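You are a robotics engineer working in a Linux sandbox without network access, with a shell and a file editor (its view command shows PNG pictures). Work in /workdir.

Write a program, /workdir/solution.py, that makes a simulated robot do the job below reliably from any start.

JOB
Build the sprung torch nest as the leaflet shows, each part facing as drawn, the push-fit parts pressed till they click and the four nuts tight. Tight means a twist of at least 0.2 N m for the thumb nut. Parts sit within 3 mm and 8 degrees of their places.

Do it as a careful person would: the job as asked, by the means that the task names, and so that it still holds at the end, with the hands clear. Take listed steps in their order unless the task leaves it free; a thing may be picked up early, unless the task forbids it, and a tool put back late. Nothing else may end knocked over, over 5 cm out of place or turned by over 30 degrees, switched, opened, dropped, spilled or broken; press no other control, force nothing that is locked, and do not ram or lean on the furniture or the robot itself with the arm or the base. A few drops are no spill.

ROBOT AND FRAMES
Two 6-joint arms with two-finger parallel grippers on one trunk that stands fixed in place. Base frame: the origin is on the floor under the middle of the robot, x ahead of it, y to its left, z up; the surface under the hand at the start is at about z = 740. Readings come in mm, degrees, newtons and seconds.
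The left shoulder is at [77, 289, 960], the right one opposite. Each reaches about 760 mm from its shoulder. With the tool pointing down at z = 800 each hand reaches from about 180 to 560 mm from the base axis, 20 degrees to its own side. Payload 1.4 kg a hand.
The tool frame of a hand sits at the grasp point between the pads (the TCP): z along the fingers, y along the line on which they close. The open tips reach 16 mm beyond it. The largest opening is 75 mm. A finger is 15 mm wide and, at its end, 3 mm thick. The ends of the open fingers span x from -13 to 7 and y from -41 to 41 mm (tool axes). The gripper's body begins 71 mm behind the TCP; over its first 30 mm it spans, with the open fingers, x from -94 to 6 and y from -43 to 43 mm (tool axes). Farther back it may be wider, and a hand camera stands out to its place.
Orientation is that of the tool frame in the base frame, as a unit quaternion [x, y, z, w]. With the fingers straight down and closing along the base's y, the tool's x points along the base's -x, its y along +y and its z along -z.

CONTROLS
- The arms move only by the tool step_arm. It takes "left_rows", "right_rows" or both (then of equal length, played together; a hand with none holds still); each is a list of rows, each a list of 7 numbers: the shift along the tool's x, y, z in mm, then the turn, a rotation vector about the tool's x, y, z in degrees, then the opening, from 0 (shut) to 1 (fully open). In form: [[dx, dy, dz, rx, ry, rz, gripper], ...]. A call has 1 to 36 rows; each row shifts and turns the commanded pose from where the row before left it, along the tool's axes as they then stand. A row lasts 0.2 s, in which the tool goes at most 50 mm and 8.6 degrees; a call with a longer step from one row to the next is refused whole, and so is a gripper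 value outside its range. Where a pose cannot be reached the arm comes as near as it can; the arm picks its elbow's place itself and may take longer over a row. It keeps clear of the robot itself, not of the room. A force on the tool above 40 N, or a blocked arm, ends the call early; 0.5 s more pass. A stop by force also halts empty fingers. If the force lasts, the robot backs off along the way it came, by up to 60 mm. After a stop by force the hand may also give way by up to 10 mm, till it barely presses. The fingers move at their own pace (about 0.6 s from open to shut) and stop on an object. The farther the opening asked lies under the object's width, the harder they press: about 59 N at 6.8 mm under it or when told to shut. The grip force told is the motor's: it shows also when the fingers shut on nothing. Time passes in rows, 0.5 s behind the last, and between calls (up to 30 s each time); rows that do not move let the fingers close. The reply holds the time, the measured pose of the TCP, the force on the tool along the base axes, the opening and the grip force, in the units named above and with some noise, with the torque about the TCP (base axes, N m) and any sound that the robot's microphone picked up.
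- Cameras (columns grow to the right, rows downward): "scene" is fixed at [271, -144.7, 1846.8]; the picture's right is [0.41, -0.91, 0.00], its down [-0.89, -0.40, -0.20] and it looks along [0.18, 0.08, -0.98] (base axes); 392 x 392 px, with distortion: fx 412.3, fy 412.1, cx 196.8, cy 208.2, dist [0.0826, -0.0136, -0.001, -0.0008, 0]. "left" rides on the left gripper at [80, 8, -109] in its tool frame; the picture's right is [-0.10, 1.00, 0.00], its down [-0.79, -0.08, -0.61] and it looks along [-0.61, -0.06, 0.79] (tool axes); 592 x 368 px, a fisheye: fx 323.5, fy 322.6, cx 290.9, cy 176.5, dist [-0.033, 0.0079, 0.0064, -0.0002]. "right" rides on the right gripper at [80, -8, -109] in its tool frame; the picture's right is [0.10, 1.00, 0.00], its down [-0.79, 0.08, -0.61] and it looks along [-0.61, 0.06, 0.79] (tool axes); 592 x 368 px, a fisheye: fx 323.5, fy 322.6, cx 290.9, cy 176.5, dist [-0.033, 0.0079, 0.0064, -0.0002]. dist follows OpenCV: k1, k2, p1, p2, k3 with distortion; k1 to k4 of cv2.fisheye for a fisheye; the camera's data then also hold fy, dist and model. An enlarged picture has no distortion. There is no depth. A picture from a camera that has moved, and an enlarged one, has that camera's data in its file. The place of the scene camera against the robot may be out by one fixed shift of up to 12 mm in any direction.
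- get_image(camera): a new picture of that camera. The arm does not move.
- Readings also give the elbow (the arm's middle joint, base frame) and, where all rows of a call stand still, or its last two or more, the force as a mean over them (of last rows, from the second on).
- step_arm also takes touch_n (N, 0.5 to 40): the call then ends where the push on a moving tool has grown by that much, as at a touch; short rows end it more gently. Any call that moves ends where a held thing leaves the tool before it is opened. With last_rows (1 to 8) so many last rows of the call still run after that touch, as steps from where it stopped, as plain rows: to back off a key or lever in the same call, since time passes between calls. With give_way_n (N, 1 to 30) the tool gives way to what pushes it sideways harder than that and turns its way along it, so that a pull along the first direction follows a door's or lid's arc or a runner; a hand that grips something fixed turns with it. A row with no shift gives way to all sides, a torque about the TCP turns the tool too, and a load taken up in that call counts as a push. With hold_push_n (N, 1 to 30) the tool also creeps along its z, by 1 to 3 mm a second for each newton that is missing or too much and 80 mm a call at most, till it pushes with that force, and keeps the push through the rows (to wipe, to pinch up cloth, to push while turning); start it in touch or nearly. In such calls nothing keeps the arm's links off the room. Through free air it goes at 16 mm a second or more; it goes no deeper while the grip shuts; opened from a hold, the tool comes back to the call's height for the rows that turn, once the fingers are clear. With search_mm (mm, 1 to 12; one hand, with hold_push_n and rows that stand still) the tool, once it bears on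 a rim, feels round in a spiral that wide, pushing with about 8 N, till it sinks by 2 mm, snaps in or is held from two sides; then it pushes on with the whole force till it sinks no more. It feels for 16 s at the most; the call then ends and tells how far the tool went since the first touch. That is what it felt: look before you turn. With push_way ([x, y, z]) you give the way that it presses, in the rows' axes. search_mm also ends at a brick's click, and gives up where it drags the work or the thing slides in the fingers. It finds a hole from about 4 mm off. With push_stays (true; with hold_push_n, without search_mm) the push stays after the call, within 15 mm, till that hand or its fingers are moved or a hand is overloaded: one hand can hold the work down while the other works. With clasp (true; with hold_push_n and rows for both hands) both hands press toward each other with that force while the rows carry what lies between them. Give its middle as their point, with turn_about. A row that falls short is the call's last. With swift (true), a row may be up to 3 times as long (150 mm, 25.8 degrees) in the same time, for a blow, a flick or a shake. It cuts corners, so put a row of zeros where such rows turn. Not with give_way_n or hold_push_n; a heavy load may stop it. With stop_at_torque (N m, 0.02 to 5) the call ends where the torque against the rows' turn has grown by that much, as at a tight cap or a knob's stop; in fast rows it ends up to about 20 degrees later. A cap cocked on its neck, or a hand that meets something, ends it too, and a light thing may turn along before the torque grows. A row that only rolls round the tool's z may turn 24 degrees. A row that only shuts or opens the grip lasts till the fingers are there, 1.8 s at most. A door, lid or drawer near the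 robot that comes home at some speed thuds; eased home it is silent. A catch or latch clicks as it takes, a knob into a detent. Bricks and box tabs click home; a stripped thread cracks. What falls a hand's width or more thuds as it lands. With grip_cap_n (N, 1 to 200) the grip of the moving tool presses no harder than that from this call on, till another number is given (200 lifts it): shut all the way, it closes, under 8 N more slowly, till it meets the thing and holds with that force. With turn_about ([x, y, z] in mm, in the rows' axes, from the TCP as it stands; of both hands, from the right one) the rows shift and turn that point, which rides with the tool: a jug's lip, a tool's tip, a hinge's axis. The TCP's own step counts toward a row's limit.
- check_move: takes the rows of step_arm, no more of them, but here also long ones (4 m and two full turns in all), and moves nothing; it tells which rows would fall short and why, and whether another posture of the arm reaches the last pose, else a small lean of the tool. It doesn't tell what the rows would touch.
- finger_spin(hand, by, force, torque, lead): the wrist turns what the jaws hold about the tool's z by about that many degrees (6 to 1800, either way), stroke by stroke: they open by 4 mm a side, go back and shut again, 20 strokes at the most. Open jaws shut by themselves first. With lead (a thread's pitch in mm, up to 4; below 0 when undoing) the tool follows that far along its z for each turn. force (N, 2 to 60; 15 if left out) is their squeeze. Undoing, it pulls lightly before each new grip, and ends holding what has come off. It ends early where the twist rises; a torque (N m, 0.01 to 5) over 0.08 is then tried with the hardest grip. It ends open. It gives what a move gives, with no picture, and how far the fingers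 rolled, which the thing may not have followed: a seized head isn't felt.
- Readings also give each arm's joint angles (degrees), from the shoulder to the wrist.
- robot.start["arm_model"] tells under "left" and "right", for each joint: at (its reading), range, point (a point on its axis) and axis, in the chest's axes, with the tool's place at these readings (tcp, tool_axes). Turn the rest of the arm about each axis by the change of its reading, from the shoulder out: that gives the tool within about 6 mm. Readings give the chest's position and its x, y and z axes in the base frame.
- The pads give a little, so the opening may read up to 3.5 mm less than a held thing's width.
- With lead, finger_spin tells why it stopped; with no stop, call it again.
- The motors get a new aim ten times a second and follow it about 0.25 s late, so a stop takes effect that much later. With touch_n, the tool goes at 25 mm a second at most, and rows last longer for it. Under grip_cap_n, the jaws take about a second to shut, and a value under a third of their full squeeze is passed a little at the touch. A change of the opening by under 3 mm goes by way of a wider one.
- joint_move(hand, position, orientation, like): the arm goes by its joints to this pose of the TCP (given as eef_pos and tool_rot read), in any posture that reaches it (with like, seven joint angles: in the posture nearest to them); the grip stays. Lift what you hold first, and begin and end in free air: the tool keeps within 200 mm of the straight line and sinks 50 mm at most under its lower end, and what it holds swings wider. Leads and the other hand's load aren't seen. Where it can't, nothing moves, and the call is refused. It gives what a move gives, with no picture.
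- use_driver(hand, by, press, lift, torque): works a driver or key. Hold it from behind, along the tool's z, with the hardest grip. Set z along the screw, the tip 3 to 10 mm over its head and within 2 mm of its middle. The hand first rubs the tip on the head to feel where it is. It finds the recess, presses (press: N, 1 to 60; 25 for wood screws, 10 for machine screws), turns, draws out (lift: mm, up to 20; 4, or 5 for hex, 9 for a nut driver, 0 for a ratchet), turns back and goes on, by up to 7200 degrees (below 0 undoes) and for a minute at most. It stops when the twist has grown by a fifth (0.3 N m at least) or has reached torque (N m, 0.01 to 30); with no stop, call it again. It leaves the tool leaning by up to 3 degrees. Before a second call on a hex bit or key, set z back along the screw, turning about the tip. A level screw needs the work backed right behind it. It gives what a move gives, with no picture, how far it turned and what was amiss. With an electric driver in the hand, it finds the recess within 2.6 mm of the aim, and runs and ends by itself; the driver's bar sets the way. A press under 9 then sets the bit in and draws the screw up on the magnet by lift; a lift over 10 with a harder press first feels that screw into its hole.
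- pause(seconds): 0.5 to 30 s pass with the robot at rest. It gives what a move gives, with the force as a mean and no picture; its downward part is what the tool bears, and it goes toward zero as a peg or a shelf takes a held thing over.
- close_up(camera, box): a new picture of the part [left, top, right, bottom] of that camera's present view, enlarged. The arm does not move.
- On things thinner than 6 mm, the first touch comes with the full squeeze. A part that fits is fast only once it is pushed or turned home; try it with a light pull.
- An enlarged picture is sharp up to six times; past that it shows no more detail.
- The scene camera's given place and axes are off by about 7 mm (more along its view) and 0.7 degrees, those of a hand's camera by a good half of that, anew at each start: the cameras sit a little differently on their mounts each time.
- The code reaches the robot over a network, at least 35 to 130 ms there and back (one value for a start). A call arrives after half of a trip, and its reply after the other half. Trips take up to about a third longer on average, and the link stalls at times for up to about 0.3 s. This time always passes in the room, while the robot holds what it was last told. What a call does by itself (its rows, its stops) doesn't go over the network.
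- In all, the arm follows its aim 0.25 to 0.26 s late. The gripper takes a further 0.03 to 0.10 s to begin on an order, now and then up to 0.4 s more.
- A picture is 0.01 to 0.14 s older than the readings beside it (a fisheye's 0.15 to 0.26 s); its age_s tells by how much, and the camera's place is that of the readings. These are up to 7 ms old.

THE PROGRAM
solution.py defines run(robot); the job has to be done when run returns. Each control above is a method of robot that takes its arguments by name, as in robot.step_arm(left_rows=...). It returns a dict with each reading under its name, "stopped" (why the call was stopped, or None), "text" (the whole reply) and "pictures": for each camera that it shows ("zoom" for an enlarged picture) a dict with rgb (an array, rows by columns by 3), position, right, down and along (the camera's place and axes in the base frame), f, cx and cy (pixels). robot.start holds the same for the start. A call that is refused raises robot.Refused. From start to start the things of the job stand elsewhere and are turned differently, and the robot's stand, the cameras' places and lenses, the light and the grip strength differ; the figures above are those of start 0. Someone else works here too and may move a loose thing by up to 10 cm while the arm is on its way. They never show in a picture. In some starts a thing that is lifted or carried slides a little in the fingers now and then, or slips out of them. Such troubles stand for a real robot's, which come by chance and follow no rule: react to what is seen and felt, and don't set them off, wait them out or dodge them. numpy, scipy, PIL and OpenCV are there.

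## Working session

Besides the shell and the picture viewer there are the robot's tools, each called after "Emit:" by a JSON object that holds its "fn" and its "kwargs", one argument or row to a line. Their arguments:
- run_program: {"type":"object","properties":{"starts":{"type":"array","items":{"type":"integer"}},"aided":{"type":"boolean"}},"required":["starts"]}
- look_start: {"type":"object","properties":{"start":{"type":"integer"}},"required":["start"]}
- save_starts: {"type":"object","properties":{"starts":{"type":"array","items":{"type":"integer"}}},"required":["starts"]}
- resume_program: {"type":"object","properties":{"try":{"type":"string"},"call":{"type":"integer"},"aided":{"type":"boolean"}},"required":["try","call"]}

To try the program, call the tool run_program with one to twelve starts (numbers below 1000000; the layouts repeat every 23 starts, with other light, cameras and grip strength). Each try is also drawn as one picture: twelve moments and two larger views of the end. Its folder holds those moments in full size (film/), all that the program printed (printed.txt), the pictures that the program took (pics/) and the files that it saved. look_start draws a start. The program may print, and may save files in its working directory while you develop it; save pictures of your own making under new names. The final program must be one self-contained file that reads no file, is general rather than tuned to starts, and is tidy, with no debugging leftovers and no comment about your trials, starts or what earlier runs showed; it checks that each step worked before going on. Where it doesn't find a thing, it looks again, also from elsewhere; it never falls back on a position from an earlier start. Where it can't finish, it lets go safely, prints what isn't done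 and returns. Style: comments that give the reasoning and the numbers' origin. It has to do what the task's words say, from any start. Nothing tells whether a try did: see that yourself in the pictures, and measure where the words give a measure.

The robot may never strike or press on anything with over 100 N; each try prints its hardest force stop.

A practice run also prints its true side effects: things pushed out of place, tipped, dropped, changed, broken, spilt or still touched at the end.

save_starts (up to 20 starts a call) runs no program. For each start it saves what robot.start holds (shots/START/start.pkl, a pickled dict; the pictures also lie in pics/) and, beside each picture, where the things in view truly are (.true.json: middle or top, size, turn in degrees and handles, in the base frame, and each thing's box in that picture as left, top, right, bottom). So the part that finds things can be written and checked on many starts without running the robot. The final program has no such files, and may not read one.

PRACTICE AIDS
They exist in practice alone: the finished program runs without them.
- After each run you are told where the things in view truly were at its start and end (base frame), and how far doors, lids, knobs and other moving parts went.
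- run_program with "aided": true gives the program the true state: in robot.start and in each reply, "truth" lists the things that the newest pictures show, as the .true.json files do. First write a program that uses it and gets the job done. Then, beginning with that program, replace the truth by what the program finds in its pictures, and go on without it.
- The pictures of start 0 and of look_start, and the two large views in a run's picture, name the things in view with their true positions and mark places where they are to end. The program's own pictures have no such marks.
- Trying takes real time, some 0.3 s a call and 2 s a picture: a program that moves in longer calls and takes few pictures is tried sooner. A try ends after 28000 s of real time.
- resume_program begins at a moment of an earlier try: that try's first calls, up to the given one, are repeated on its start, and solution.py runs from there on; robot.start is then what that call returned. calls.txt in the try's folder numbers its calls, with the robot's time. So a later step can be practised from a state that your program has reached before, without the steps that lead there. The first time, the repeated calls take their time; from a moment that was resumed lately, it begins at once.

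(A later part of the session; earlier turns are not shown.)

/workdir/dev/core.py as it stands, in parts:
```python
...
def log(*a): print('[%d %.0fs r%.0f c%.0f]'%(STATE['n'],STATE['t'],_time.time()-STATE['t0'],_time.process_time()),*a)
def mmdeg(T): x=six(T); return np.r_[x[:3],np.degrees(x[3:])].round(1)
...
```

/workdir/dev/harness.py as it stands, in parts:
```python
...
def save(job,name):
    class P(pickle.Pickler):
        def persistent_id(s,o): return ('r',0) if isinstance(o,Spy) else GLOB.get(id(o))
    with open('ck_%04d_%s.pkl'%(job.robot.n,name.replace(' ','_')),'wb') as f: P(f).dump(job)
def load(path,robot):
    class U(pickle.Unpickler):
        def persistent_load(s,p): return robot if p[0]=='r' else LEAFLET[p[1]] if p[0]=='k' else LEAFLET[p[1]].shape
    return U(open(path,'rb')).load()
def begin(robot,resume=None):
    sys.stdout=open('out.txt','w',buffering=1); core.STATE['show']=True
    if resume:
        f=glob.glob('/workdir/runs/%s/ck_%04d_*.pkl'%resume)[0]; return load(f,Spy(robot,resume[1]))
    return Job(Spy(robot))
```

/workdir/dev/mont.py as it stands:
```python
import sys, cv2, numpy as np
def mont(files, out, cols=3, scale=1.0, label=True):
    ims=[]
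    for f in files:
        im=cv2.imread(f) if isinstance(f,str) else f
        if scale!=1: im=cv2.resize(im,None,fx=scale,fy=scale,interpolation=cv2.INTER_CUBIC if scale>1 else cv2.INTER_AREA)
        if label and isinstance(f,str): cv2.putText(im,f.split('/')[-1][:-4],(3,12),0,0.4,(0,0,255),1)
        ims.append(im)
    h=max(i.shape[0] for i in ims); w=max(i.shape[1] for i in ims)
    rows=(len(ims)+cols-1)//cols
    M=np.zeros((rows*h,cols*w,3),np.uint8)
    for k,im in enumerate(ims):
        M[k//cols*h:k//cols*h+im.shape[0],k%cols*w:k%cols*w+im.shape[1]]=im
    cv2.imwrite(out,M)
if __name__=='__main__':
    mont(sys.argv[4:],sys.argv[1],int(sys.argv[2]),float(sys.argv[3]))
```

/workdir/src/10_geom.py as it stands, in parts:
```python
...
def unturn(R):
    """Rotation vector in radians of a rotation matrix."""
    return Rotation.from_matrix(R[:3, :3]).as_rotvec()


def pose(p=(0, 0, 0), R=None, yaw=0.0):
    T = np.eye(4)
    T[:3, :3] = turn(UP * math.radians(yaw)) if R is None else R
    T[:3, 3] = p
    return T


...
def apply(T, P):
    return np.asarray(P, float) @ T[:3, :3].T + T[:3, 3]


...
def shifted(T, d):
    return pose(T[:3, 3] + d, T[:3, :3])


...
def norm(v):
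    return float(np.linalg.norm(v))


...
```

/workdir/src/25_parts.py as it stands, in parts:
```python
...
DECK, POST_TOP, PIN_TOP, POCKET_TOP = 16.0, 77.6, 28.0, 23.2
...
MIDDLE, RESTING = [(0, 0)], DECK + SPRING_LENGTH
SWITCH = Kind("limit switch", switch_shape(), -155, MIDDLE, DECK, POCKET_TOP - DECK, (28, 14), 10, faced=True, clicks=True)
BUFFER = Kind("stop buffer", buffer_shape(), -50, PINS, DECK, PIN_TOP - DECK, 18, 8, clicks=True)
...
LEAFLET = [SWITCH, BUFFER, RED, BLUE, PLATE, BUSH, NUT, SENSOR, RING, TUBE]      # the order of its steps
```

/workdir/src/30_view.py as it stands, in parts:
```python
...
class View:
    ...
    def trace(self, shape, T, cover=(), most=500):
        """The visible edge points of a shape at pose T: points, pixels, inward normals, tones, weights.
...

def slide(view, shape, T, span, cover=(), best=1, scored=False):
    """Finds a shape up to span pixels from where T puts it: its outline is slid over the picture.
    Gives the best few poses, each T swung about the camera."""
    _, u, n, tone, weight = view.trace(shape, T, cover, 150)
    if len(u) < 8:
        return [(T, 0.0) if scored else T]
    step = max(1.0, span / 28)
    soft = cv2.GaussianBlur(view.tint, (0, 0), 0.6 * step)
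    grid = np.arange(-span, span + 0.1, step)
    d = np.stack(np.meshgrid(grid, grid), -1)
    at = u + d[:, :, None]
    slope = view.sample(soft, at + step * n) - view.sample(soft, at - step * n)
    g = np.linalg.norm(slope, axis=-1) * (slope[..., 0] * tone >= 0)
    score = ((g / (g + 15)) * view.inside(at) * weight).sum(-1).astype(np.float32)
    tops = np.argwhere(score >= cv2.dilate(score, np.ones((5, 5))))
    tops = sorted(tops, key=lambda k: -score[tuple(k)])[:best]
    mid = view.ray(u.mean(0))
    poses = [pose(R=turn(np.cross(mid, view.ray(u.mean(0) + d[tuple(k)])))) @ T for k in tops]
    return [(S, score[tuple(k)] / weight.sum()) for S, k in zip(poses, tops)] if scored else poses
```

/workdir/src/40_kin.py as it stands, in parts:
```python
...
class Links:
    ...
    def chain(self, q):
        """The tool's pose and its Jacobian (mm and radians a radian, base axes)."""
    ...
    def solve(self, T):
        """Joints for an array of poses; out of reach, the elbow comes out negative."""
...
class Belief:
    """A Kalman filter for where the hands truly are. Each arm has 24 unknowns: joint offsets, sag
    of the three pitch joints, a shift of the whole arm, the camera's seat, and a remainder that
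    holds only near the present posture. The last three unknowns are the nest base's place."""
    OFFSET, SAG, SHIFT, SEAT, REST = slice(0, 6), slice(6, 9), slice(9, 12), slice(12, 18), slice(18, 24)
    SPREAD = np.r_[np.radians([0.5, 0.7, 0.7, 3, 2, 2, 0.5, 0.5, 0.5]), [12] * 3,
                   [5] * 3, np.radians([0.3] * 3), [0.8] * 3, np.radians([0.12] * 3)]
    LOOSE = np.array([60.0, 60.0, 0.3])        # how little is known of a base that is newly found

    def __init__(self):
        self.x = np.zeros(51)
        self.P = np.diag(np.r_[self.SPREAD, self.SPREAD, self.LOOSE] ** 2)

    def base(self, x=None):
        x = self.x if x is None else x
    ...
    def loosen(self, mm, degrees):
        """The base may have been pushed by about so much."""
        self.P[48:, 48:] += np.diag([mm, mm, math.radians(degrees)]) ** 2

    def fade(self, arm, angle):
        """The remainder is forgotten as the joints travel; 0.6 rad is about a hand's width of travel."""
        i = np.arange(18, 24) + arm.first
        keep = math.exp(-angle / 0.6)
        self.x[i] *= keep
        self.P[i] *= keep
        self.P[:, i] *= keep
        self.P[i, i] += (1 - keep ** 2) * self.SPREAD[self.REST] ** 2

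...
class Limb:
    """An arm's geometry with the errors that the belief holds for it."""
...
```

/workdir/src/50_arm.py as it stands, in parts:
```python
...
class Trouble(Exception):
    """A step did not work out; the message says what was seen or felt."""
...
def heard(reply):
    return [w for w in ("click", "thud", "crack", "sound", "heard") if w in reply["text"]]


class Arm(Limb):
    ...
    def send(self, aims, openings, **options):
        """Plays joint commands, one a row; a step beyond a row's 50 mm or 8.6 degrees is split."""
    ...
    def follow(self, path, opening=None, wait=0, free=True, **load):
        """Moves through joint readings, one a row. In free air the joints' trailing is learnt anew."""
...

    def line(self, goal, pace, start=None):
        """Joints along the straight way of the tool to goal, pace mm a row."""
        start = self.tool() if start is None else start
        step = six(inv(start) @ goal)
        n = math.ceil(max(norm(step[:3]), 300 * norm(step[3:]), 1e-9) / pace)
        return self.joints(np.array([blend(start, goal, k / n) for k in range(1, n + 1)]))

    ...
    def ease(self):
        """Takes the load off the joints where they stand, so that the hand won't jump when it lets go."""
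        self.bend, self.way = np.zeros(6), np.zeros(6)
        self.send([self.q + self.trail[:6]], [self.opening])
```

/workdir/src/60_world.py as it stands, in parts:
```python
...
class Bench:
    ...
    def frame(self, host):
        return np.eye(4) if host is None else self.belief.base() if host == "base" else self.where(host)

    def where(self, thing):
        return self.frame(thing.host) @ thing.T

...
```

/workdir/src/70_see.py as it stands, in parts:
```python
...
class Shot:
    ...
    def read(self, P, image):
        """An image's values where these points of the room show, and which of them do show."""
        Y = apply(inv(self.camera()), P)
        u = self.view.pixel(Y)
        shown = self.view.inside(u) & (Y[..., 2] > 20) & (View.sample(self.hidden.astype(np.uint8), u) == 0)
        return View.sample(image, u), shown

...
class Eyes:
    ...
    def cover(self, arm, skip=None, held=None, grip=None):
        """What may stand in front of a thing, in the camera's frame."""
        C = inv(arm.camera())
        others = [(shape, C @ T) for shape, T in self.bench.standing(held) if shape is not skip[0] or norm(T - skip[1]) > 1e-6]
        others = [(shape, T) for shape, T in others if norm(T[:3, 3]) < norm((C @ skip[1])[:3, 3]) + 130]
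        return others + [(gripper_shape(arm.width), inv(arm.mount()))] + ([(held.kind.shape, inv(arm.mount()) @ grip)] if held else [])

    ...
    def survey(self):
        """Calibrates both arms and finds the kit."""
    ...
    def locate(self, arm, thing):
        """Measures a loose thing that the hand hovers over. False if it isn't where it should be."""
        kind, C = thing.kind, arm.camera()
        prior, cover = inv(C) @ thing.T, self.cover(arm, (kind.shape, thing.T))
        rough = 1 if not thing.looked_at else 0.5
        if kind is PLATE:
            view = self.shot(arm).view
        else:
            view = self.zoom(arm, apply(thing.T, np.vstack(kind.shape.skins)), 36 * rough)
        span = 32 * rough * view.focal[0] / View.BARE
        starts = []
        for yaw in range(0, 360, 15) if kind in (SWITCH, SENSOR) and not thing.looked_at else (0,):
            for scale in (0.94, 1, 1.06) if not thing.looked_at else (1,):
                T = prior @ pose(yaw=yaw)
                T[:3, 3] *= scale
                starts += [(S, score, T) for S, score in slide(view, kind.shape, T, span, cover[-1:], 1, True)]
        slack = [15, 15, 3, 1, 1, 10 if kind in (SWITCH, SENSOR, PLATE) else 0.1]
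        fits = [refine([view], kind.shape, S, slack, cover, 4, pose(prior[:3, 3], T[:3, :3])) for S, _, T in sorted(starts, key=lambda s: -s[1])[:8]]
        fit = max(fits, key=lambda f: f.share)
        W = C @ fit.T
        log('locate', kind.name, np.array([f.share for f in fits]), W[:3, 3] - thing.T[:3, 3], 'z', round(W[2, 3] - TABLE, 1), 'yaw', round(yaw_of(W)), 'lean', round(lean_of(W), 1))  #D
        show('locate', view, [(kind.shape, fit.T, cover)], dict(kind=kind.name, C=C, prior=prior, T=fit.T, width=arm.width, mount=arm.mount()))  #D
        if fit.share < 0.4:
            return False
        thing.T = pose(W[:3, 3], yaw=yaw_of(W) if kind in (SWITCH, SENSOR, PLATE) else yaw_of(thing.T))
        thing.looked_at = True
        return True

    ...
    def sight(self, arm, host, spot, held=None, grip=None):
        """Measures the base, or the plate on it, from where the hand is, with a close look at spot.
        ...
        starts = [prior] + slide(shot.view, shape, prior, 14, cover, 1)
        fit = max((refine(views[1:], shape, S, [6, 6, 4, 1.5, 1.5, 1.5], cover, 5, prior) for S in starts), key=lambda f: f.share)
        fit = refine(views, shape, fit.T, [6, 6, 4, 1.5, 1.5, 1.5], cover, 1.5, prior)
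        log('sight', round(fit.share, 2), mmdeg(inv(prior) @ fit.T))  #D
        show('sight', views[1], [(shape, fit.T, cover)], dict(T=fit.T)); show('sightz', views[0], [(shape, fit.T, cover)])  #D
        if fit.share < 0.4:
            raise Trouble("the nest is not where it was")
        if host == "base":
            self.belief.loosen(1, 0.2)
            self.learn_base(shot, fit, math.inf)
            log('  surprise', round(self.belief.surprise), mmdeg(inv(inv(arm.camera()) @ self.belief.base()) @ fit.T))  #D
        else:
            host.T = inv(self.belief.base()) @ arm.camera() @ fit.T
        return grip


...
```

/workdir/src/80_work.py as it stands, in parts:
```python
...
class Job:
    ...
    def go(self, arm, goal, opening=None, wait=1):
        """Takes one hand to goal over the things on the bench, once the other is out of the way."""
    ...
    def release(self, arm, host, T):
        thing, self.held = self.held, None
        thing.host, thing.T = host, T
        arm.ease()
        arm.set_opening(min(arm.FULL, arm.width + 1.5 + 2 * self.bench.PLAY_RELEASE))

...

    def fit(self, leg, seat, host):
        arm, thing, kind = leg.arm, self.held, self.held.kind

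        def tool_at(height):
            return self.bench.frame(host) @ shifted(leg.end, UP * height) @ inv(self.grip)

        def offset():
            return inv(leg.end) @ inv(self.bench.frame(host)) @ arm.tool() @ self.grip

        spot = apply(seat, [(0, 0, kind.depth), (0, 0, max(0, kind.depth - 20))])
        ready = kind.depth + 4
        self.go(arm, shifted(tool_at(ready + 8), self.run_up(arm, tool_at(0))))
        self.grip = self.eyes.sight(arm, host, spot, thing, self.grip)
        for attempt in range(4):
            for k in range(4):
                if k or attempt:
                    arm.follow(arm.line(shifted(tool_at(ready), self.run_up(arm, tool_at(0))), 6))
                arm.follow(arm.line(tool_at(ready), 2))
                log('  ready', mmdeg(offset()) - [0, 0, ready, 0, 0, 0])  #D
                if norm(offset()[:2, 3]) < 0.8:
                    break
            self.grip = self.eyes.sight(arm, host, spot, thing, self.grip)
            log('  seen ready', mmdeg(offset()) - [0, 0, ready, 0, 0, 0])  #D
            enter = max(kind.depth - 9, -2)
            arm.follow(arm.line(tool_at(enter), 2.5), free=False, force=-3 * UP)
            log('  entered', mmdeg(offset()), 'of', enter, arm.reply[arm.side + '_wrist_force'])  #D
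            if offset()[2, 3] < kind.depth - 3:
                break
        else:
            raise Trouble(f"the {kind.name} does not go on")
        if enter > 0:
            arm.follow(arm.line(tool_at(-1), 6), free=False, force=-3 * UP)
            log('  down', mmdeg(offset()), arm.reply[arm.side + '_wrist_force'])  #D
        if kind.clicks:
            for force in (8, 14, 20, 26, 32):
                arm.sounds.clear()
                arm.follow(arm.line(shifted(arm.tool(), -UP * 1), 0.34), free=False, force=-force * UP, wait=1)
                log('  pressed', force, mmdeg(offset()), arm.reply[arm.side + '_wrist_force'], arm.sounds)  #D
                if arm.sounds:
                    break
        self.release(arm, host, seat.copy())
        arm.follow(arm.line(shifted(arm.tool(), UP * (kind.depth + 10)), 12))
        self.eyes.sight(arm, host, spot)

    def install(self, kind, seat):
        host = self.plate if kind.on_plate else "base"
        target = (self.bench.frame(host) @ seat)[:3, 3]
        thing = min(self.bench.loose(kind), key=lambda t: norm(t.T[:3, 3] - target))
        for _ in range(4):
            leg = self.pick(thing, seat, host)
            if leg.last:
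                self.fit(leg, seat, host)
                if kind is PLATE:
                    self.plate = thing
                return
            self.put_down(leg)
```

```bash
cd /workdir/runs; cat 020_start1/out.txt | cut -c1-220
```

```text
(537,-111) h-0 t30 q[23 48 66 41 11 21]
[24 32s r23 c2] sight 0.69 [ 0.   2.5  4.5 -0.7  0.1 -0.3]
[24 32s r24 c2]   surprise 28 [ 0.  -0.1  0.1 -0.1  0.  -0. ]
trail [ 0.01  0.06  0.03 -0.13 -0.12 -0.01  0.27  0.73  0.59  0.49  0.35  0.28]
ease q-aim [-0.17  0.06 -0.02 -0.1  -0.17 -0.06] dq [0. 0. 0. 0. 0. 0.] true-read [ 0.69 -1.72  0.37] [ 0.02  0.47 -0.  ]
ease q-aim [-0.08  0.04  0.03 -0.06 -0.    0.12] dq [ 0.08  0.02  0.   -0.06 -0.12 -0.13] true-read [ 0.91 -2.73  0.47] [-0.02  0.47 -0.24]
j0 +0.50 q-aim [ 0.26  0.12 -0.03 -0.14 -0.14 -0.05] dq [ 0.52 -0.06  0.06  0.01  0.02  0.04] true-read [ 1.52 -0.66  0.15] [-0.03  0.38 -0.3 ]
j0 +0.10 q-aim [ 0.27  0.01  0.08 -0.13 -0.14  0.01] dq [ 0.1   0.05 -0.05  0.    0.02 -0.02] true-read [ 1.32 -0.36  0.21] [-0.05  0.33 -0.27]
j0 -0.10 q-aim [-0.06  0.14 -0.11 -0.04 -0.04  0.04] dq [-0.3  -0.09  0.14 -0.09 -0.08 -0.05] true-read [ 0.46 -0.74  0.36] [-0.13  0.49 -0.  ]
j0 -0.50 q-aim [-0.3  -0.08  0.21 -0.21 -0.23 -0.  ] dq [-0.46  0.13 -0.17  0.08  0.11 -0.01] true-read [ 0.01 -0.41  0.61] [0.   0.47 0.12]
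j0 -0.10 q-aim [-0.29  0.1  -0.02 -0.1  -0.09  0.05] dq [-0.07 -0.04  0.06 -0.03 -0.03 -0.07] true-read [ 0.13 -0.43  0.5 ] [-0.01  0.46  0.03]
j0 +0.10 q-aim [ 0.12  0.06  0.05 -0.14 -0.1  -0.15] dq [ 0.25 -0.   -0.02  0.02 -0.02  0.14] true-read [ 0.94 -2.72  0.36] [-0.09  0.44 -0.16]
j0 +0.20 q-aim [ 0.3   0.08  0.05 -0.18 -0.17 -0.06] dq [ 0.17 -0.02 -0.01  0.05  0.05  0.05] true-read [ 1.29 -0.45  0.09] [ 0.08  0.39 -0.14]
j4 +1.00 q-aim [ 0.09 -0.04  0.16 -0.17  0.5   0.  ] dq [-0.09  0.09 -0.12  0.04  0.73 -0.01] true-read [ 0.61 -2.46  0.31] [ 0.03  0.45 -0.06]
j4 +0.30 q-aim [ 0.15  0.12 -0.09 -0.05  0.56  0.01] dq [-0.14 -0.07  0.12 -0.07 -0.04 -0.02] true-read [ 0.35 -1.28  0.26] [-0.    0.47  0.08]
j4 -0.30 q-aim [ 0.05 -0.02  0.11 -0.18 -0.22  0.02] dq [-0.05  0.08 -0.08  0.06 -0.55 -0.03] true-read [ 0.46 -1.58  0.67] [-0.23  0.3  -0.1 ]
j4 -1.00 q-aim [-0.05  0.1  -0.03 -0.11 -0.48 -0.05] dq [ 0.06 -0.05  0.07 -0.01 -0.99  0.04] true-read [ 0.54 -1.26  0.51] [-0.03  0.4  -0.  ]
j4 -0.30 q-aim [-0.05  0.09 -0.01 -0.03 -0.56  0.01] dq [ 0.06 -0.03  0.04 -0.09 -0.21 -0.02] true-read [ 0.58 -2.06  0.36] [-0.1   0.45 -0.09]
j4 +0.30 q-aim [ 0.05  0.14 -0.07 -0.09  0.27 -0.03] dq [-0.04 -0.09  0.11 -0.04  0.26  0.02] true-read [ 0.63 -1.52  0.08] [-0.07  0.48 -0.01]
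j4 +0.15 q-aim [-0.04  0.05 -0.01 -0.08  0.38  0.06] dq [ 0.04  0.    0.04 -0.05 -0.01 -0.07] true-read [ 0.79 -1.82  0.26] [-0.06  0.47 -0.14]
j4 -0.15 q-aim [-0.01 -0.05  0.18 -0.25 -0.51 -0.18] dq [ 0.02  0.1  -0.15  0.12 -0.11  0.17] true-read [ 0.72 -1.94  0.52] [-0.01  0.44  0.06]
j3 +1.00 q-aim [-0.01  0.08 -0.12  0.88 -0.07  0.14] dq [ 0.01 -0.02  0.16  0.48 -0.05 -0.15] true-read [ 0.89 -1.95  0.51] [ 0.01  0.39 -0.12]
j3 +0.30 q-aim [-0.    0.13 -0.1   0.61 -0.09 -0.04] dq [ 0.01 -0.08  0.14  0.05 -0.04  0.03] true-read [ 0.96 -2.22  0.36] [-0.05  0.48 -0.11]
j3 -0.30 q-aim [ 0.04  0.03  0.08 -0.57 -0.12  0.06] dq [-0.03  0.03 -0.05 -0.34  0.   -0.07] true-read [ 0.69 -1.82  0.26] [-0.05  0.44 -0.17]
j3 -1.00 q-aim [ 0.01  0.03  0.16 -0.77 -0.03 -0.06] dq [-0.    0.02 -0.13 -0.84 -0.09  0.05] true-read [-0.91 -0.13 -0.68] [-0.16  0.72 -0.06]
j3 -0.30 q-aim [ 0.05  0.06 -0.06 -0.54 -0.09  0.05] dq [-0.04 -0.01  0.1  -0.37 -0.03 -0.06] true-read [ 0.55 -1.95  0.17] [-0.11  0.42 -0.15]
j3 +0.30 q-aim [-0.02  0.02  0.01  0.54 -0.21 -0.15] dq [0.03 0.04 0.03 0.12 0.09 0.14] true-read [ 0.63 -1.99  0.33] [-0.09  0.38 -0.03]
j3 +0.15 q-aim [-0.    0.09 -0.06  0.6  -0.11  0.1 ] dq [ 0.01 -0.03  0.09 -0.1  -0.01 -0.11] true-read [ 0.65 -2.    0.34] [-0.08  0.42 -0.14]
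j3 -0.15 q-aim [ 0.01  0.03  0.07 -0.62 -0.05 -0.  ] dq [-0.01  0.03 -0.04 -0.14 -0.07 -0.01] true-read [ 0.54 -2.21  0.37] [-0.12  0.42 -0.16]
j1 -0.60 q-aim [ 0.03 -1.18 -0.02 -0.17 -0.11  0.02] dq [-0.03 -0.09  0.05  0.04 -0.01 -0.03] true-read [ 0.41 -2.01  0.01] [-0.14  0.46 -0.14]
j1 +0.60 q-aim [ 0.02  1.08 -0.04  0.02 -0.03 -0.04] dq [-0.01  0.31  0.08 -0.15 -0.09  0.03] true-read [ 0.62 -1.64  0.41] [-0.02  0.27 -0.09]
j1 -0.60 q-aim [-0.01 -1.21  0.01 -0.17 -0.13 -0.03] dq [ 0.02 -0.07  0.03  0.04  0.01  0.02] true-read [ 0.49 -1.84 -0.07] [-0.09  0.35 -0.12]
j1 +0.60 q-aim [-0.02  1.13 -0.04  0.06 -0.2  -0.04] dq [ 0.03  0.26  0.07 -0.18  0.08  0.03] true-read [ 0.63 -1.87  0.38] [-0.02  0.37 -0.09]
j2 -0.60 q-aim [ 0.02  0.04 -0.43 -0.06 -0.08 -0.05] dq [-0.01  0.02 -0.72 -0.07 -0.04  0.04] true-read [-0.62 -2.49 -0.8 ] [-0.17  0.59 -0.03]
j2 +0.60 q-aim [-0.01  0.09  0.43  0.14 -0.04  0.02] dq [ 0.02 -0.04  0.79 -0.27 -0.08 -0.03] true-read [ 0.9  -1.79  0.33] [ 0.03  0.33 -0.05]
j2 -0.30 q-aim [ 0.05  0.02 -0.11 -0.26  0.04  0.05] dq [-0.04  0.03 -0.74  0.13 -0.16 -0.06] true-read [ 0.38 -2.08  0.25] [-0.12  0.4  -0.11]
j2 +0.30 q-aim [-0.02  0.07  0.15 -0.05 -0.23 -0.07] dq [ 0.03 -0.01  0.77 -0.08  0.11  0.06] true-read [ 0.67 -1.85  0.09] [-0.02  0.3  -0.05]
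j5 +1.00 q-aim [ 0.05  0.05  0.04 -0.09 -0.05  0.11] dq [-0.04  0.01 -0.   -0.04 -0.07  1.15] true-read [ 0.42 -1.65  0.06] [-0.1   0.35  0.02]
j5 -1.00 q-aim [ 0.01  0.04  0.06 -0.09  0.01 -0.25] dq [-0.01  0.01 -0.02 -0.04 -0.13 -1.04] true-read [ 0.46 -1.7   0.04] [-0.1   0.28 -0.17]
j5 +1.00 q-aim [ 0.06  0.07 -0.02 -0.07 -0.1   0.37] dq [-0.05 -0.01  0.05 -0.06 -0.02  0.9 ] true-read [ 0.3  -1.47  0.14] [-0.26  0.29  0.22]
```

```bash
cd /workdir/dev; grep "right_joint" ../runs/020_start1/texts.txt | tail -36 | cut -d: -f2 > /tmp/j.txt; cat > t4.py <<'E'
from core import *
rec=pickle.load(open('../runs/020_start1/rec.pkl','rb'))
st=pickle.load(open('../shots/1/start.pkl','rb')); a=Limb('right',st,Belief())
J=np.array([eval(l) for l in open('/tmp/j.txt')])[:,[0,1,3,4,5,6]]
for k,(tag,q,aim,true,tool) in enumerate(rec):
    p=rec[max(k-1,0)]
    Jm=a.links.chain(q)[1]
    d=np.r_[(true-p[3])[:3,3],unturn(true[:3,:3]@p[3][:3,:3].T)]
    dj=J[k]-J[max(k-1,0)]
    print('%-9s'%tag,'true',d[:3],np.degrees(d[3:]),'read',(tool-p[4])[:3,3],'dJ',dj,'Jpos',Jm[:3]@np.radians(dj*[1,1,-1,-1,-1,-1]))
E
python3 t4.py
```

```text
ease      true [0. 0. 0.] [0. 0. 0.] read [0. 0. 0.] dJ [0. 0. 0. 0. 0. 0.] Jpos [0. 0. 0.]
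ease      true [ 0.   -0.    0.02] [ 0.01 -0.    0.01] read [-0.21  1.01 -0.08] dJ [0.1 0.  0.  0.  0.  0. ] Jpos [-0.33  0.83  0.  ]
j0 +0.50  true [-1.34  6.35 -0.1 ] [-0.01 -0.07  0.41] read [-1.96  4.28  0.22] dJ [ 0.5  0.   0.1  0.   0.  -0.1] Jpos [-1.13  4.46  0.52]
j0 +0.10  true [-0.41  1.11 -0.14] [-0.04 -0.05  0.14] read [-0.21  0.82 -0.2 ] dJ [ 0.1  0.   0.   0.  -0.1 -0.1] Jpos [-0.23  0.64  0.03]
j0 -0.10  true [-0.11 -2.82  0.27] [-0.03  0.15  0.04] read [ 0.74 -2.45  0.12] dJ [-0.3  0.   0.   0.   0.   0. ] Jpos [ 0.99 -2.49  0.  ]
j0 -0.50  true [ 1.5  -3.74 -0.04] [ 0.02 -0.01 -0.39] read [ 1.96 -4.07 -0.29] dJ [-0.5  0.  -0.1  0.   0.1  0. ] Jpos [ 0.97 -4.13 -0.55]
j0 -0.10  true [ 0.24 -0.64 -0.  ] [-0.02 -0.01 -0.09] read [ 0.11 -0.61  0.11] dJ [0. 0. 0. 0. 0. 0.] Jpos [0. 0. 0.]
j0 +0.10  true [-0.02  0.05 -0.03] [ 0.01 -0.02 -0.05] read [-0.83  2.34  0.11] dJ [0.2 0.  0.1 0.  0.  0.1] Jpos [-0.12  1.82  0.52]
j0 +0.20  true [-0.26  3.59 -0.06] [ 0.15 -0.04  0.13] read [-0.62  1.33  0.21] dJ [ 0.2  0.  -0.1  0.   0.   0. ] Jpos [-1.19  1.43 -0.52]
j4 +1.00  true [ 0.64 -4.63  0.26] [-0.65 -0.18 -0.33] read [ 1.32 -2.62  0.04] dJ [-0.1  0.   0.1  0.   0.7  0. ] Jpos [0.15 1.3  0.3 ]
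j4 +0.30  true [-0.04 -0.04 -0.04] [0.   0.01 0.02] read [ 0.22 -1.22  0.01] dJ [-0.1  0.   0.   0.   0.   0. ] Jpos [ 0.32 -0.83  0.  ]
j4 -0.30  true [-0.28  0.81 -0.08] [0.18 0.08 0.06] read [-0.39  1.1  -0.5 ] dJ [-0.1  0.   0.   0.  -0.6  0. ] Jpos [ 0.93 -2.46  0.17]
j4 -1.00  true [-1.32  3.44 -0.34] [1.02 0.47 0.57] read [-1.4   3.12 -0.18] dJ [ 0.   0.  -0.1  0.  -1.1  0. ] Jpos [ 0.61 -3.21 -0.25]
j4 -0.30  true [-0.16  0.31 -0.02] [0.13 0.05 0.09] read [-0.21  1.11  0.12] dJ [ 0.1  0.   0.1  0.  -0.1  0. ] Jpos [0.31 0.79 0.54]
j4 +0.30  true [ 0.26 -0.57  0.04] [-0.16 -0.08 -0.1 ] read [ 0.21 -1.11  0.32] dJ [0.  0.  0.  0.  0.3 0. ] Jpos [-0.31  0.81 -0.07]
j4 +0.15  true [-0.04  0.01 -0.02] [-0.02 -0.   -0.01] read [-0.2   0.31 -0.2 ] dJ [0. 0. 0. 0. 0. 0.] Jpos [0. 0. 0.]
j4 -0.15  true [-0.17  0.48 -0.04] [0.18 0.08 0.12] read [-0.1   0.61 -0.31] dJ [ 0.   0.   0.   0.  -0.3  0. ] Jpos [ 0.31 -0.81  0.07]
j3 +1.00  true [-2.49 -1.02 -1.32] [-0.26  0.54 -0.02] read [-2.67 -1.01 -1.3 ] dJ [0.1 0.  0.1 0.5 0.1 0. ] Jpos [1.99 2.15 1.04]
j3 +0.30  true [-0.73 -0.37 -0.26] [-0.06  0.2   0.02] read [-0.79 -0.1  -0.11] dJ [0.  0.  0.  0.2 0.  0. ] Jpos [0.76 0.33 0.22]
j3 -0.30  true [1.33 0.7  0.38] [ 0.11 -0.36 -0.03] read [1.59 0.3  0.48] dJ [-0.1  0.   0.  -0.4 -0.1  0. ] Jpos [-1.07 -1.75 -0.42]
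j3 -1.00  true [2.06 3.61 0.67] [ 0.38 -0.55  0.11] read [3.67 1.92 1.62] dJ [ 0.1  0.   0.1 -1.   0.1  0. ] Jpos [-3.65 -0.28 -0.69]
j3 -0.30  true [ 2.45 -1.72  0.92] [ 0.16 -0.55 -0.07] read [1.   0.1  0.07] dJ [-0.1  0.  -0.1 -0.2 -0.1  0. ] Jpos [-0.85 -1.66 -0.74]
j3 +0.30  true [-0.61 -0.23 -0.47] [-0.06  0.1  -0.02] read [-0.69 -0.2  -0.63] dJ [0.  0.  0.2 0.  0.1 0. ] Jpos [0.97 0.73 1.02]
j3 +0.15  true [-0.07 -0.01 -0.08] [-0.01  0.02 -0.01] read [-0.1  -0.   -0.09] dJ [0. 0. 0. 0. 0. 0.] Jpos [0. 0. 0.]
j3 -0.15  true [0.48 0.19 0.17] [ 0.07 -0.11  0.02] read [0.59 0.4  0.13] dJ [ 0.1  0.  -0.1 -0.1  0.   0. ] Jpos [-1.24  0.44 -0.64]
j1 -0.60  true [-0.22 -0.11  0.14] [-0.02  0.03  0.01] read [-0.1  -0.31  0.51] dJ [-0.1 -0.1  0.   0.  -0.1  0. ] Jpos [ 0.69 -1.    0.89]
j1 +0.60  true [-0.46  0.27 -2.54] [0.12 0.06 0.05] read [-0.68 -0.1  -2.94] dJ [ 0.   0.3  0.3 -0.4 -0.1  0. ] Jpos [-0.55 -0.55 -1.48]
j1 -0.60  true [-0.34 -0.1  -0.08] [-0.07  0.09 -0.03] read [-0.2  0.1  0.4] dJ [ 0.  -0.1  0.   0.1  0.   0. ] Jpos [0.63 0.27 0.98]
j1 +0.60  true [-0.24 -0.12 -1.97] [-0.04  0.13  0.01] read [-0.39 -0.09 -2.42] dJ [ 0.   0.3  0.  -0.1  0.   0. ] Jpos [-1.15 -0.5  -2.7 ]
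j2 -0.60  true [2.8 1.2 2.7] [ 0.21 -0.47  0.02] read [4.06 1.82 3.88] dJ [ 0.   0.1 -0.8  0.   0.   0. ] Jpos [-4.54 -1.96 -5.08]
j2 +0.60  true [-1.74 -0.32 -2.44] [0.06 0.22 0.07] read [-3.26 -1.01 -3.57] dJ [ 0.  -0.1  0.9 -0.3 -0.1  0. ] Jpos [4.12 1.46 5.21]
j2 -0.30  true [2.85 1.22 3.46] [ 0.18 -0.39  0.03] read [3.37 1.51 3.54] dJ [ 0.   0.  -0.9  0.2 -0.1  0. ] Jpos [-3.98 -2.03 -4.48]
j2 +0.30  true [-3.46 -1.47 -4.07] [-0.23  0.49 -0.02] read [-3.75 -1.71 -3.91] dJ [ 0.   0.   1.  -0.3  0.1  0. ] Jpos [4.2  2.13 4.82]
j5 +1.00  true [-0.05  1.    0.02] [ 0.57  0.07 -0.93] read [0.2  0.81 0.05] dJ [ 0.   0.  -0.1  0.  -0.1  1.1] Jpos [-0.45 -1.35 -0.52]
j5 -1.00  true [ 0.16 -0.46  0.01] [-0.39 -0.08  0.77] read [ 0.12 -0.41  0.03] dJ [ 0.   0.   0.1  0.   0.  -0.9] Jpos [0.54 0.92 0.53]
j5 +1.00  true [-0.05  0.53  0.03] [ 0.31  0.02 -0.42] read [ 0.11  0.3  -0.06] dJ [-0.1  0.   0.   0.  -0.2  0.7] Jpos [ 0.54 -1.91  0.03]
```

```bash
cd /workdir; python3 - <<'E'
import re
def sub(f,a,b):
    s=open(f).read(); assert s.count(a)==1,(f,a,s.count(a)); open(f,'w').write(s.replace(a,b))
f='src/50_arm.py'
sub(f,'''    return [w for w in ("click", "thud", "crack", "sound", "heard") if w in reply["text"]]''',
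'''    return [line[6:].strip() for line in reply["text"].splitlines() if line.startswith("heard:")]''')
sub(f,'''    LEAST =''','''    STUCK = np.radians([0.3, 1.15, 0.7, 0.55, 0.5, 0.3])    # what it takes to start a joint from rest
    LEAST =''')
sub(f,'''    def line(self, goal, pace, start=None):''','''    def inch(self, dq, rows=2):
        """Turns only the joints that dq names; the others rest in the middle of their friction."""
        way, middle = np.sign(dq), self.q + self.trail[:6]
        start = np.where((way == 0) & (self.way == 0), self.aim, middle + way * self.STUCK)
        start = np.where((way == self.way) & (way * (self.aim - start) > 0), self.aim, start)
        self.way, self.bend = way, np.zeros(6)
        self.send([start + dq * k / rows for k in range(rows + 1)], [self.opening] * (rows + 1))

    def rates(self, P):
        """How a point of the room that rides with the tool moves with each joint, mm a radian."""
        J = self.links.chain(self.q)[1]
        return J[:3] + np.cross(J[3:].T, P - self.tool()[:3, 3]).T

    def line(self, goal, pace, start=None):''')
f='src/40_kin.py'
sub(f,'''        """The remainder is forgotten as the joints travel; 0.6 rad is about a hand's width of travel."""
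        i = np.arange(18, 24) + arm.first
        keep = math.exp(-angle / 0.6)''','''        """The remainder is forgotten as the joints travel; 0.6 rad is about a hand's width of travel.
        Even the least move stirs the play in the gears."""
        i = np.arange(18, 24) + arm.first
        keep = 0.85 * math.exp(-angle / 0.6)''')
sub(f,'''[0.8] * 3, np.radians([0.12] * 3)]''','''[1.0] * 3, np.radians([0.2] * 3)]''')
f='src/30_view.py'
sub(f,'''def slide(view, shape, T, span, cover=(), best=1, scored=False):''','''def slide(view, shape, T, span, cover=(), best=1, scored=False, steps=28):''')
sub(f,'''view.trace(shape, T, cover, 150)''','''view.trace(shape, T, cover, 5 * steps)''')
sub(f,'''step = max(1.0, span / 28)''','''step = max(1.0, span / steps)''')
f='src/25_parts.py'
sub(f,'''MIDDLE, DECK, POCKET_TOP - DECK, (28, 14), 10,''','''MIDDLE, DECK + 2, POCKET_TOP - DECK - 2, (28, 14), 8.5,''')
f='src/70_see.py'
sub(f,'''            for scale in (0.94, 1, 1.06) if not thing.looked_at else (1,):
                T = prior @ pose(yaw=yaw)
                T[:3, 3] *= scale
                starts += [(S, score, T) for S, score in slide(view, kind.shape, T, span, cover[-1:], 1, True)]
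''','''            for scale in (0.95, 1, 1.05) if kind.round and not thing.looked_at else (1,):
                T = prior @ pose(yaw=yaw)
                T[:3, 3] *= scale
                starts += [(S, score, T) for S, score in slide(view, kind.shape, T, span, cover[-1:], 1, True, 18)]
''')
sub(f,'''            self.belief.loosen(1, 0.2)
''','''            self.belief.loosen(0.3, 0.1)
''')
s=open('src/80_work.py').read()
i=s.index('    def fit(self, leg, seat, host):'); j=s.index('    def install(')
s=s[:i]+'''    def fit(self, leg, seat, host):
        arm, thing, kind = leg.arm, self.held, self.held.kind
        spot = apply(seat, [(0, 0, kind.depth), (0, 0, max(0, kind.depth - 20))])

        def tool_at(height):
            return self.bench.frame(host) @ shifted(leg.end, UP * height) @ inv(self.grip)

        def offset():
            return inv(leg.end) @ inv(self.bench.frame(host)) @ arm.tool() @ self.grip

        def look():
            self.grip = self.eyes.sight(arm, host, spot, thing, self.grip)

        def above(height):
            """The tool's pose from which the shoulder alone swings the part down onto its mouth."""
            T = tool_at(kind.depth)
            out = (T @ self.grip)[:3, 3] - arm.links.foot
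            return shifted(T, height * np.r_[-out[2] * out[:2] / (out[:2] @ out[:2]), 1])

        self.go(arm, above(11))
        for attempt in range(4):
            for k in range(10):
                look()
                P, mouth = (arm.tool() @ self.grip)[:3, 3], (tool_at(kind.depth) @ self.grip)[:3, 3]
                rates = arm.rates(P)[:, [1, 3, 4]]
                turns = np.linalg.solve(rates, mouth - P)
                miss, clear = mouth - P - rates[:, 0] * (mouth - P)[2] / rates[2, 0], -rates[2, 0] * turns[0]
                log('  aim', k, 'miss', miss[:2], 'clear', round(clear, 1), mmdeg(offset()), np.degrees(turns))  #D
                if norm(miss) < 0.4 + 0.05 * k and norm(unturn(offset())) < 0.05:
                    break
                if norm(miss) > 6 or not 2 < clear < 18 or norm(unturn(offset())) > 0.04:
                    arm.follow(arm.line(above(8), 2))
                else:
                    wanted = np.linalg.norm(rates[:, 1:], axis=0) * np.abs(turns[1:]) > 0.25
                    arm.inch(np.r_[0, 0, 0, turns[1:] * wanted, 0])
            arm.sounds.clear()
            arm.inch(np.eye(6)[1] * (P[2] - mouth[2] + 7) / -rates[2, 0], 3 + int(clear / 2.5))
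            log('  dipped', mmdeg(offset()), 'of', kind.depth, arm.reply[arm.side + '_wrist_force'], arm.sounds)  #D
            look()
            log('  seen', mmdeg(offset()), 'of', kind.depth)  #D
            if offset()[2, 3] < kind.depth - 2:
                break
            arm.follow(arm.line(above(8), 3))
        else:
            raise Trouble(f"the {kind.name} does not go on")
        arm.follow(arm.line(tool_at(-1), 5 if kind.depth > 20 else 2), free=False, force=-3 * UP)
        log('  down', mmdeg(offset()), arm.reply[arm.side + '_wrist_force'], arm.sounds)  #D
        if kind.clicks:
            for force in (6, 9, 12, 15, 18, 21, 24):
                if arm.sounds or np.abs(arm.rates(P)[2] * force / arm.STIFF).max() > math.radians(8.7):
                    break
                arm.follow([arm.q] * 2, free=False, force=-force * UP)
                log('  pressed', force, mmdeg(offset()), arm.reply[arm.side + '_wrist_force'], arm.sounds)  #D
        arm.ease()
        look()
        log('  seated', mmdeg(offset()))  #D
        self.release(arm, host, seat.copy())
        arm.follow(arm.line(shifted(arm.tool(), UP * (kind.depth + 10)), 12))

'''+s[j:]
open('src/80_work.py','w').write(s)
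E
cat > solution.py <<'E'
import sys; sys.path.insert(0,'/workdir/dev')
from harness import *
def run(robot):
    job=begin(robot)
    try:
        job.eyes.survey(); save(job,'survey')
        for kind in LEAFLET[:6]:
            for seat in kind.seats:
                job.install(kind,seat); save(job,kind.name)
    except Exception: traceback.print_exc(file=sys.stdout)
E
cd dev; python3 t2.py 1 | tail -5
```

```text
thumb nut right True (673,-292) h-0 t40 q[ 1 63 51 23  2 -1] (651,-109) h14 t40 q[19 59 42 37  4  2] 0.1s
thumb nut right True (478,-348) h10 t0 q[ -4  53  64  60   1 -17] (493,-63) h-76 t0 q[25 53 47 77  1 98] 0.2s
sensor right True (284,-168) h90 t25 q[ 26  14 131  21 -21 -64] (565,-121) h74 t25 q[ 18  58  40  64 -20 -56] 0.0s
ring right True (564,-342) h-90 t35 q[ 3 64 43 72 36 91] (610,-130) h-16 t35 q[22 57 47 44 21 30] 0.2s
tube right True (425,-277) h20 t25 q[  3  15 108  30  -6 -18] (512,-103) h4 t25 q[26 38 62 55 10 18] 0.1s
```

Emit:
{"fn": "run_program", "kwargs": {
  "starts": [1,11,0]
}}

```text
start 1: the program ran to its end; ended at 138 s after 96 calls; force stops 0; side effects: nf switch is still touched; picture: runs/021_start1/film.png
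truly, at the start (base frame, mm): nest base middle [544.0, -113.0, 779.0], turned -91.0 degrees; die spring middle [379.0, 61.0, 755.0], turned -97.0 degrees; die spring middle [646.0, -22.0, 755.0], turned -93.0 degrees; die spring middle [551.0, 169.0, 755.0], turned -172.0 degrees; die spring middle [402.0, -20.0, 755.0], turned 103.0 degrees; nest plate middle [659.0, 138.0, 751.0], turned -91.0 degrees; guide bush middle [391.0, -169.0, 748.0], turned 155.0 degrees; guide bush middle [447.0, -108.0, 748.0], turned -63.0 degrees; guide bush middle [401.0, -347.0, 748.0], turned 88.0 degrees; guide bush middle [447.0, -319.0, 748.0], turned -106.0 degrees; limit switch middle [457.0, 220.0, 755.0], turned 74.0 degrees; stop buffer middle [448.0, 123.0, 753.0], turned 162.0 degrees; stop buffer middle [455.0, 31.0, 753.0], turned 102.0 degrees; thumb nut middle [652.0, -421.0, 747.0], turned 158.0 degrees; thumb nut middle [291.0, -274.0, 747.0], turned -134.0 degrees; thumb nut middle [459.0, -259.0, 747.0], turned 179.0 degrees
truly, at the end (base frame, mm): nest base middle [544.0, -113.0, 779.0], turned -91.0 degrees; die spring middle [379.0, 61.0, 755.0], turned -97.0 degrees; die spring middle [646.0, -22.0, 755.0], turned -93.0 degrees; die spring middle [551.0, 169.0, 755.0], turned -172.0 degrees; die spring middle [402.0, -20.0, 755.0], turned 103.0 degrees; nest plate middle [659.0, 138.0, 751.0], turned -91.0 degrees; guide bush middle [391.0, -169.0, 748.0], turned 155.0 degrees; guide bush middle [447.0, -108.0, 748.0], turned -63.0 degrees; guide bush middle [401.0, -347.0, 748.0], turned 88.0 degrees; guide bush middle [447.0, -319.0, 748.0], turned -106.0 degrees; limit switch middle [548.0, -112.0, 784.0], turned -90.0 degrees; stop buffer middle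 [448.0, 123.0, 753.0], turned 162.0 degrees; stop buffer middle [455.0, 31.0, 753.0], turned 102.0 degrees; thumb nut middle [652.0, -421.0, 747.0], turned 158.0 degrees; thumb nut middle [291.0, -274.0, 747.0], turned -134.0 degrees; thumb nut middle [459.0, -259.0, 747.0], turned 179.0 degrees

start 11: the program ran to its end; ended at 184 s after 142 calls; force stops 0; side effects: nf buffer0 is still touched; picture: runs/021_start11/film.png
truly, at the start (base frame, mm): nest base middle [551.0, -52.0, 779.0], turned -97.0 degrees; die spring middle [444.0, -208.0, 755.0], turned -159.0 degrees; die spring middle [590.0, 309.0, 755.0], turned 91.0 degrees; die spring middle [549.0, -228.0, 755.0], turned 26.0 degrees; die spring middle [412.0, 228.0, 755.0], turned 14.0 degrees; nest plate middle [668.0, 224.0, 751.0], turned -93.0 degrees; guide bush middle [416.0, -71.0, 748.0], turned -18.0 degrees; guide bush middle [614.0, -200.0, 748.0], turned 60.0 degrees; guide bush middle [420.0, -255.0, 748.0], turned -14.0 degrees; guide bush middle [596.0, -273.0, 748.0], turned 48.0 degrees; limit switch middle [538.0, 118.0, 755.0], turned 171.0 degrees; stop buffer middle [433.0, 58.0, 753.0], turned -160.0 degrees; stop buffer middle [322.0, -10.0, 753.0], turned -25.0 degrees; thumb nut middle [319.0, -251.0, 747.0], turned 79.0 degrees; thumb nut middle [368.0, -267.0, 747.0], turned -142.0 degrees; thumb nut middle [677.0, -49.0, 747.0], turned 143.0 degrees
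truly, at the end (base frame, mm): nest base middle [551.0, -52.0, 779.0], turned -97.0 degrees; die spring middle [590.0, 309.0, 755.0], turned 91.0 degrees; die spring middle [549.0, -228.0, 755.0], turned 26.0 degrees; die spring middle [412.0, 228.0, 755.0], turned 14.0 degrees; nest plate middle [668.0, 224.0, 751.0], turned -93.0 degrees; guide bush middle [416.0, -71.0, 748.0], turned -18.0 degrees; guide bush middle [614.0, -200.0, 748.0], turned 60.0 degrees; guide bush middle [596.0, -273.0, 748.0], turned 48.0 degrees; limit switch middle [546.0, -51.0, 772.0], turned -97.0 degrees; stop buffer middle [558.0, 0.0, 785.0], turned -166.0 degrees; stop buffer middle [322.0, -10.0, 753.0], turned -25.0 degrees; thumb nut middle [319.0, -251.0, 747.0], turned 79.0 degrees; thumb nut middle [677.0, -49.0, 747.0], turned 143.0 degrees; thumb nut middle [493.0, -255.0, 747.0], turned -147.0 degrees; sensor unit middle [462.0, 172.0, 749.0], turned 124.0 degrees; nest ring middle [478.0, -377.0, 749.0], turned 93.0 degrees

start 0: the program ran to its end; ended at 59 s after 29 calls; force stops 0; side effects: none; picture: runs/021_start0/film.png
truly, at the start (base frame, mm): nest base middle [568.0, -118.0, 779.0], turned -15.0 degrees; die spring middle [494.0, 36.0, 755.0], turned 37.0 degrees; die spring middle [428.0, 33.0, 755.0], turned 30.0 degrees; die spring middle [441.0, 253.0, 755.0], turned -19.0 degrees; die spring middle [423.0, 174.0, 755.0], turned -50.0 degrees; nest plate middle [652.0, 125.0, 751.0], turned 83.0 degrees; guide bush middle [513.0, 157.0, 748.0], turned 137.0 degrees; guide bush middle [323.0, -301.0, 748.0], turned 117.0 degrees; guide bush middle [358.0, -47.0, 748.0], turned -50.0 degrees; guide bush middle [769.0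, -387.0, 748.0], turned 160.0 degrees; limit switch middle [364.0, -171.0, 755.0], turned 149.0 degrees; stop buffer middle [352.0, 53.0, 753.0], turned -92.0 degrees; stop buffer middle [562.0, 9.0, 753.0], turned -65.0 degrees; thumb nut middle [476.0, -345.0, 747.0], turned 3.0 degrees; thumb nut middle [689.0, -297.0, 747.0], turned -32.0 degrees; thumb nut middle [498.0, -293.0, 747.0], turned 167.0 degrees
truly, at the end (base frame, mm): nest base middle [568.0, -118.0, 779.0], turned -15.0 degrees; die spring middle [494.0, 36.0, 755.0], turned 37.0 degrees; die spring middle [428.0, 33.0, 755.0], turned 30.0 degrees; die spring middle [441.0, 253.0, 755.0], turned -19.0 degrees; die spring middle [423.0, 174.0, 755.0], turned -50.0 degrees; nest plate middle [652.0, 125.0, 751.0], turned 83.0 degrees; guide bush middle [513.0, 157.0, 748.0], turned 137.0 degrees; guide bush middle [323.0, -301.0, 748.0], turned 117.0 degrees; guide bush middle [358.0, -47.0, 748.0], turned -50.0 degrees; guide bush middle [769.0, -387.0, 748.0], turned 160.0 degrees; limit switch middle [364.0, -171.0, 755.0], turned 149.0 degrees; stop buffer middle [352.0, 53.0, 753.0], turned -92.0 degrees; stop buffer middle [562.0, 9.0, 753.0], turned -65.0 degrees; thumb nut middle [476.0, -345.0, 747.0], turned 3.0 degrees; thumb nut middle [689.0, -297.0, 747.0], turned -32.0 degrees; thumb nut middle [498.0, -293.0, 747.0], turned 167.0 degrees
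```

```bash
cd /workdir/runs; sed -n '/ leg /,$p' 021_start1/out.txt | grep -v "surprise\|in hand\|sight" | cut -c1-150
```

```text
[21 30s r59 c18] leg limit switch left last (441,217) h-10 t40 q[-13  26 124 -13  -1  -2] (538,-107) h-41 t40 q[-41  65  43  29   1   0]
[24 52s r74 c20] locate limit switch [0.76 0.6  0.7  0.29 0.35 0.38 0.34 0.41] [4.37 4.28 2.29] z 2.3 yaw 74 lean 1.7
[24 52s r76 c22] leg limit switch left [300. 100.] (452,220) h-16 t10 q[-12  40  86  41   2   5] (300,100) h-90 t10 q[-43  26 112  33   8  47]
[26 60s r83 c22] locate limit switch [0.7] [0.03 2.79 0.73] z 3.0 yaw 74 lean 0.5
[28 63s r85 c22]   at grasp [ 2.1 -0.   0.8  0.1  0.3  0.1] [-1.89  0.51 -1.19]
[30 65s r87 c22]   at grasp [ 1.4 -1.3 -0.4  0.   0.2  0.1] [-1.78 -0.85  0.19]
[31 66s r88 c22]   width 27.1 28.0
[34 72s r97 c23]   put down [-1.6  1.6  1.7  1.3  0.4  0.6]
[36 74s r100 c23] leg limit switch right last (298,98) h91 t25 q[ 56  46  79  38 -14 -31] (539,-112) h-1 t25 q[22 54 59 47  9 22]
[39 84s r107 c23] locate limit switch [0.77] [-0.49  4.3   2.31] z 4.1 yaw -2 lean 0.8
[41 86s r109 c23]   at grasp [-1.9 -1.   0.1  0.  -0.1 -0.1] [1.08 1.78 0.68]
[43 89s r111 c23]   at grasp [-1.  -0.5 -0.7  0.1 -0.1 -0.3] [0.48 0.57 1.08]
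[44 90s r111 c23]   width 26.8 28.0
[47 96s r122 c24]   aim 0 miss [4.08 1.83] clear 10.7 [ 0.4 -0.6 15.1  1.9 -0.4  0.2] [ 1.23 -1.04 -0.05]
[50 99s r126 c25]   aim 1 miss [1.64 0.75] clear 10.8 [-0.8  2.  15.7  1.9  0.   0.5] [ 1.24 -0.42 -0.02]
[53 101s r131 c26]   aim 2 miss [-1.62 -0.62] clear 9.7 [-2.1  5.1 15.3  1.3  0.6  0.2] [ 1.1   0.41 -0.01]
[56 103s r135 c27]   aim 3 miss [-0.34  0.16] clear 9.6 [-1.3  3.7 14.8  2.3  0.2  0.5] [ 1.09  0.06 -0.08]
[57 106s r138 c27]   dipped [-0.3  2.7  7.   1.6 -0.2  0.4] of 5.199999999999999 [-5.5, -1.8, 4.5] []
[59 106s r141 c28]   seen [-0.9  2.5  6.8  2.1 -0.1  0.5] of 5.199999999999999
[62 108s r146 c29]   aim 0 miss [-0.02  1.72] clear 8.4 [ 0.5  3.  13.6  0.3 -0.  -0.1] [ 0.96 -0.13 -0.48]
[65 111s r150 c30]   aim 1 miss [-0.02 -0.18] clear 7.4 [-1.2  2.6 12.6  0.6  0.4 -0. ] [0.85 0.02 0.05]
[66 114s r154 c30]   dipped [-1.   2.4  6.7  0.1  0.2  0. ] of 5.199999999999999 [-7.2, -2.0, 2.8] []
[68 114s r157 c31]   seen [-1.5  2.4  7.1  0.1  0.4  0.2] of 5.199999999999999
[71 116s r163 c32]   aim 0 miss [0.9  0.57] clear 5.9 [-0.3  1.1 10.9 -0.3 -0.  -0.1] [ 0.67 -0.24 -0.06]
[74 118s r167 c33]   aim 1 miss [-1.22  0.06] clear 7.3 [-1.   3.8 12.7  0.   0.1 -0.1] [ 0.83  0.26 -0.15]
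[77 121s r172 c34]   aim 2 miss [ 0.84 -0.48] clear 5.5 [-1.3  1.1 10.6 -0.5  0.2 -0. ] [ 0.64 -0.14  0.23]
[80 123s r177 c35]   aim 3 miss [-1.87 -0.83] clear 5.7 [-1.7  4.  11.2  0.6  0.1 -0.4] [0.65 0.47 0.02]
[83 125s r182 c36]   aim 4 miss [-0.26  0.24] clear 5.3 [-0.5  2.2 10.5  0.2 -0.2 -0.4] [ 0.61  0.04 -0.1 ]
[84 128s r185 c36]   dipped [ 0.1  1.6  6.1 -0.2 -0.4 -0.4] of 5.199999999999999 [-1.8, -1.2, 5.7] []
[86 128s r187 c37]   seen [-0.4  1.6  6.9 -0.6 -0.1 -0.2] of 5.199999999999999
[89 131s r193 c38]   aim 0 miss [-0.52  0.19] clear 2.2 [-0.2  1.4  7.5 -0.4 -0.1  0.2] [ 0.26  0.1  -0.11]
[92 133s r198 c39]   aim 1 miss [-0.21  0.32] clear 1.7 [ 0.1  0.8  6.9 -0.7 -0.2  0.1] [ 0.2   0.02 -0.11]
[93 135s r200 c39]   dipped [-0.5  1.9  6.6 -0.5 -0.2  0.1] of 5.199999999999999 [-1.0, -1.0, 3.9] []
[95 135s r203 c40]   seen [-0.5  2.1  7.  -0.7 -0.1  0. ] of 5.199999999999999
Traceback (most recent call last):
  File "solution.py", line 9, in run
    job.install(kind,seat); save(job,kind.name)
    ~~~~~~~~~~~^^^^^^^^^^^
  File "/workdir/dev/../src/80_work.py", line 143, in install
    self.fit(leg, seat, host)
    ~~~~~~~~^^^^^^^^^^^^^^^^^
  File "/workdir/dev/../src/80_work.py", line 121, in fit
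    raise Trouble(f"the {kind.name} does not go on")
core.Trouble: the limit switch does not go on
```

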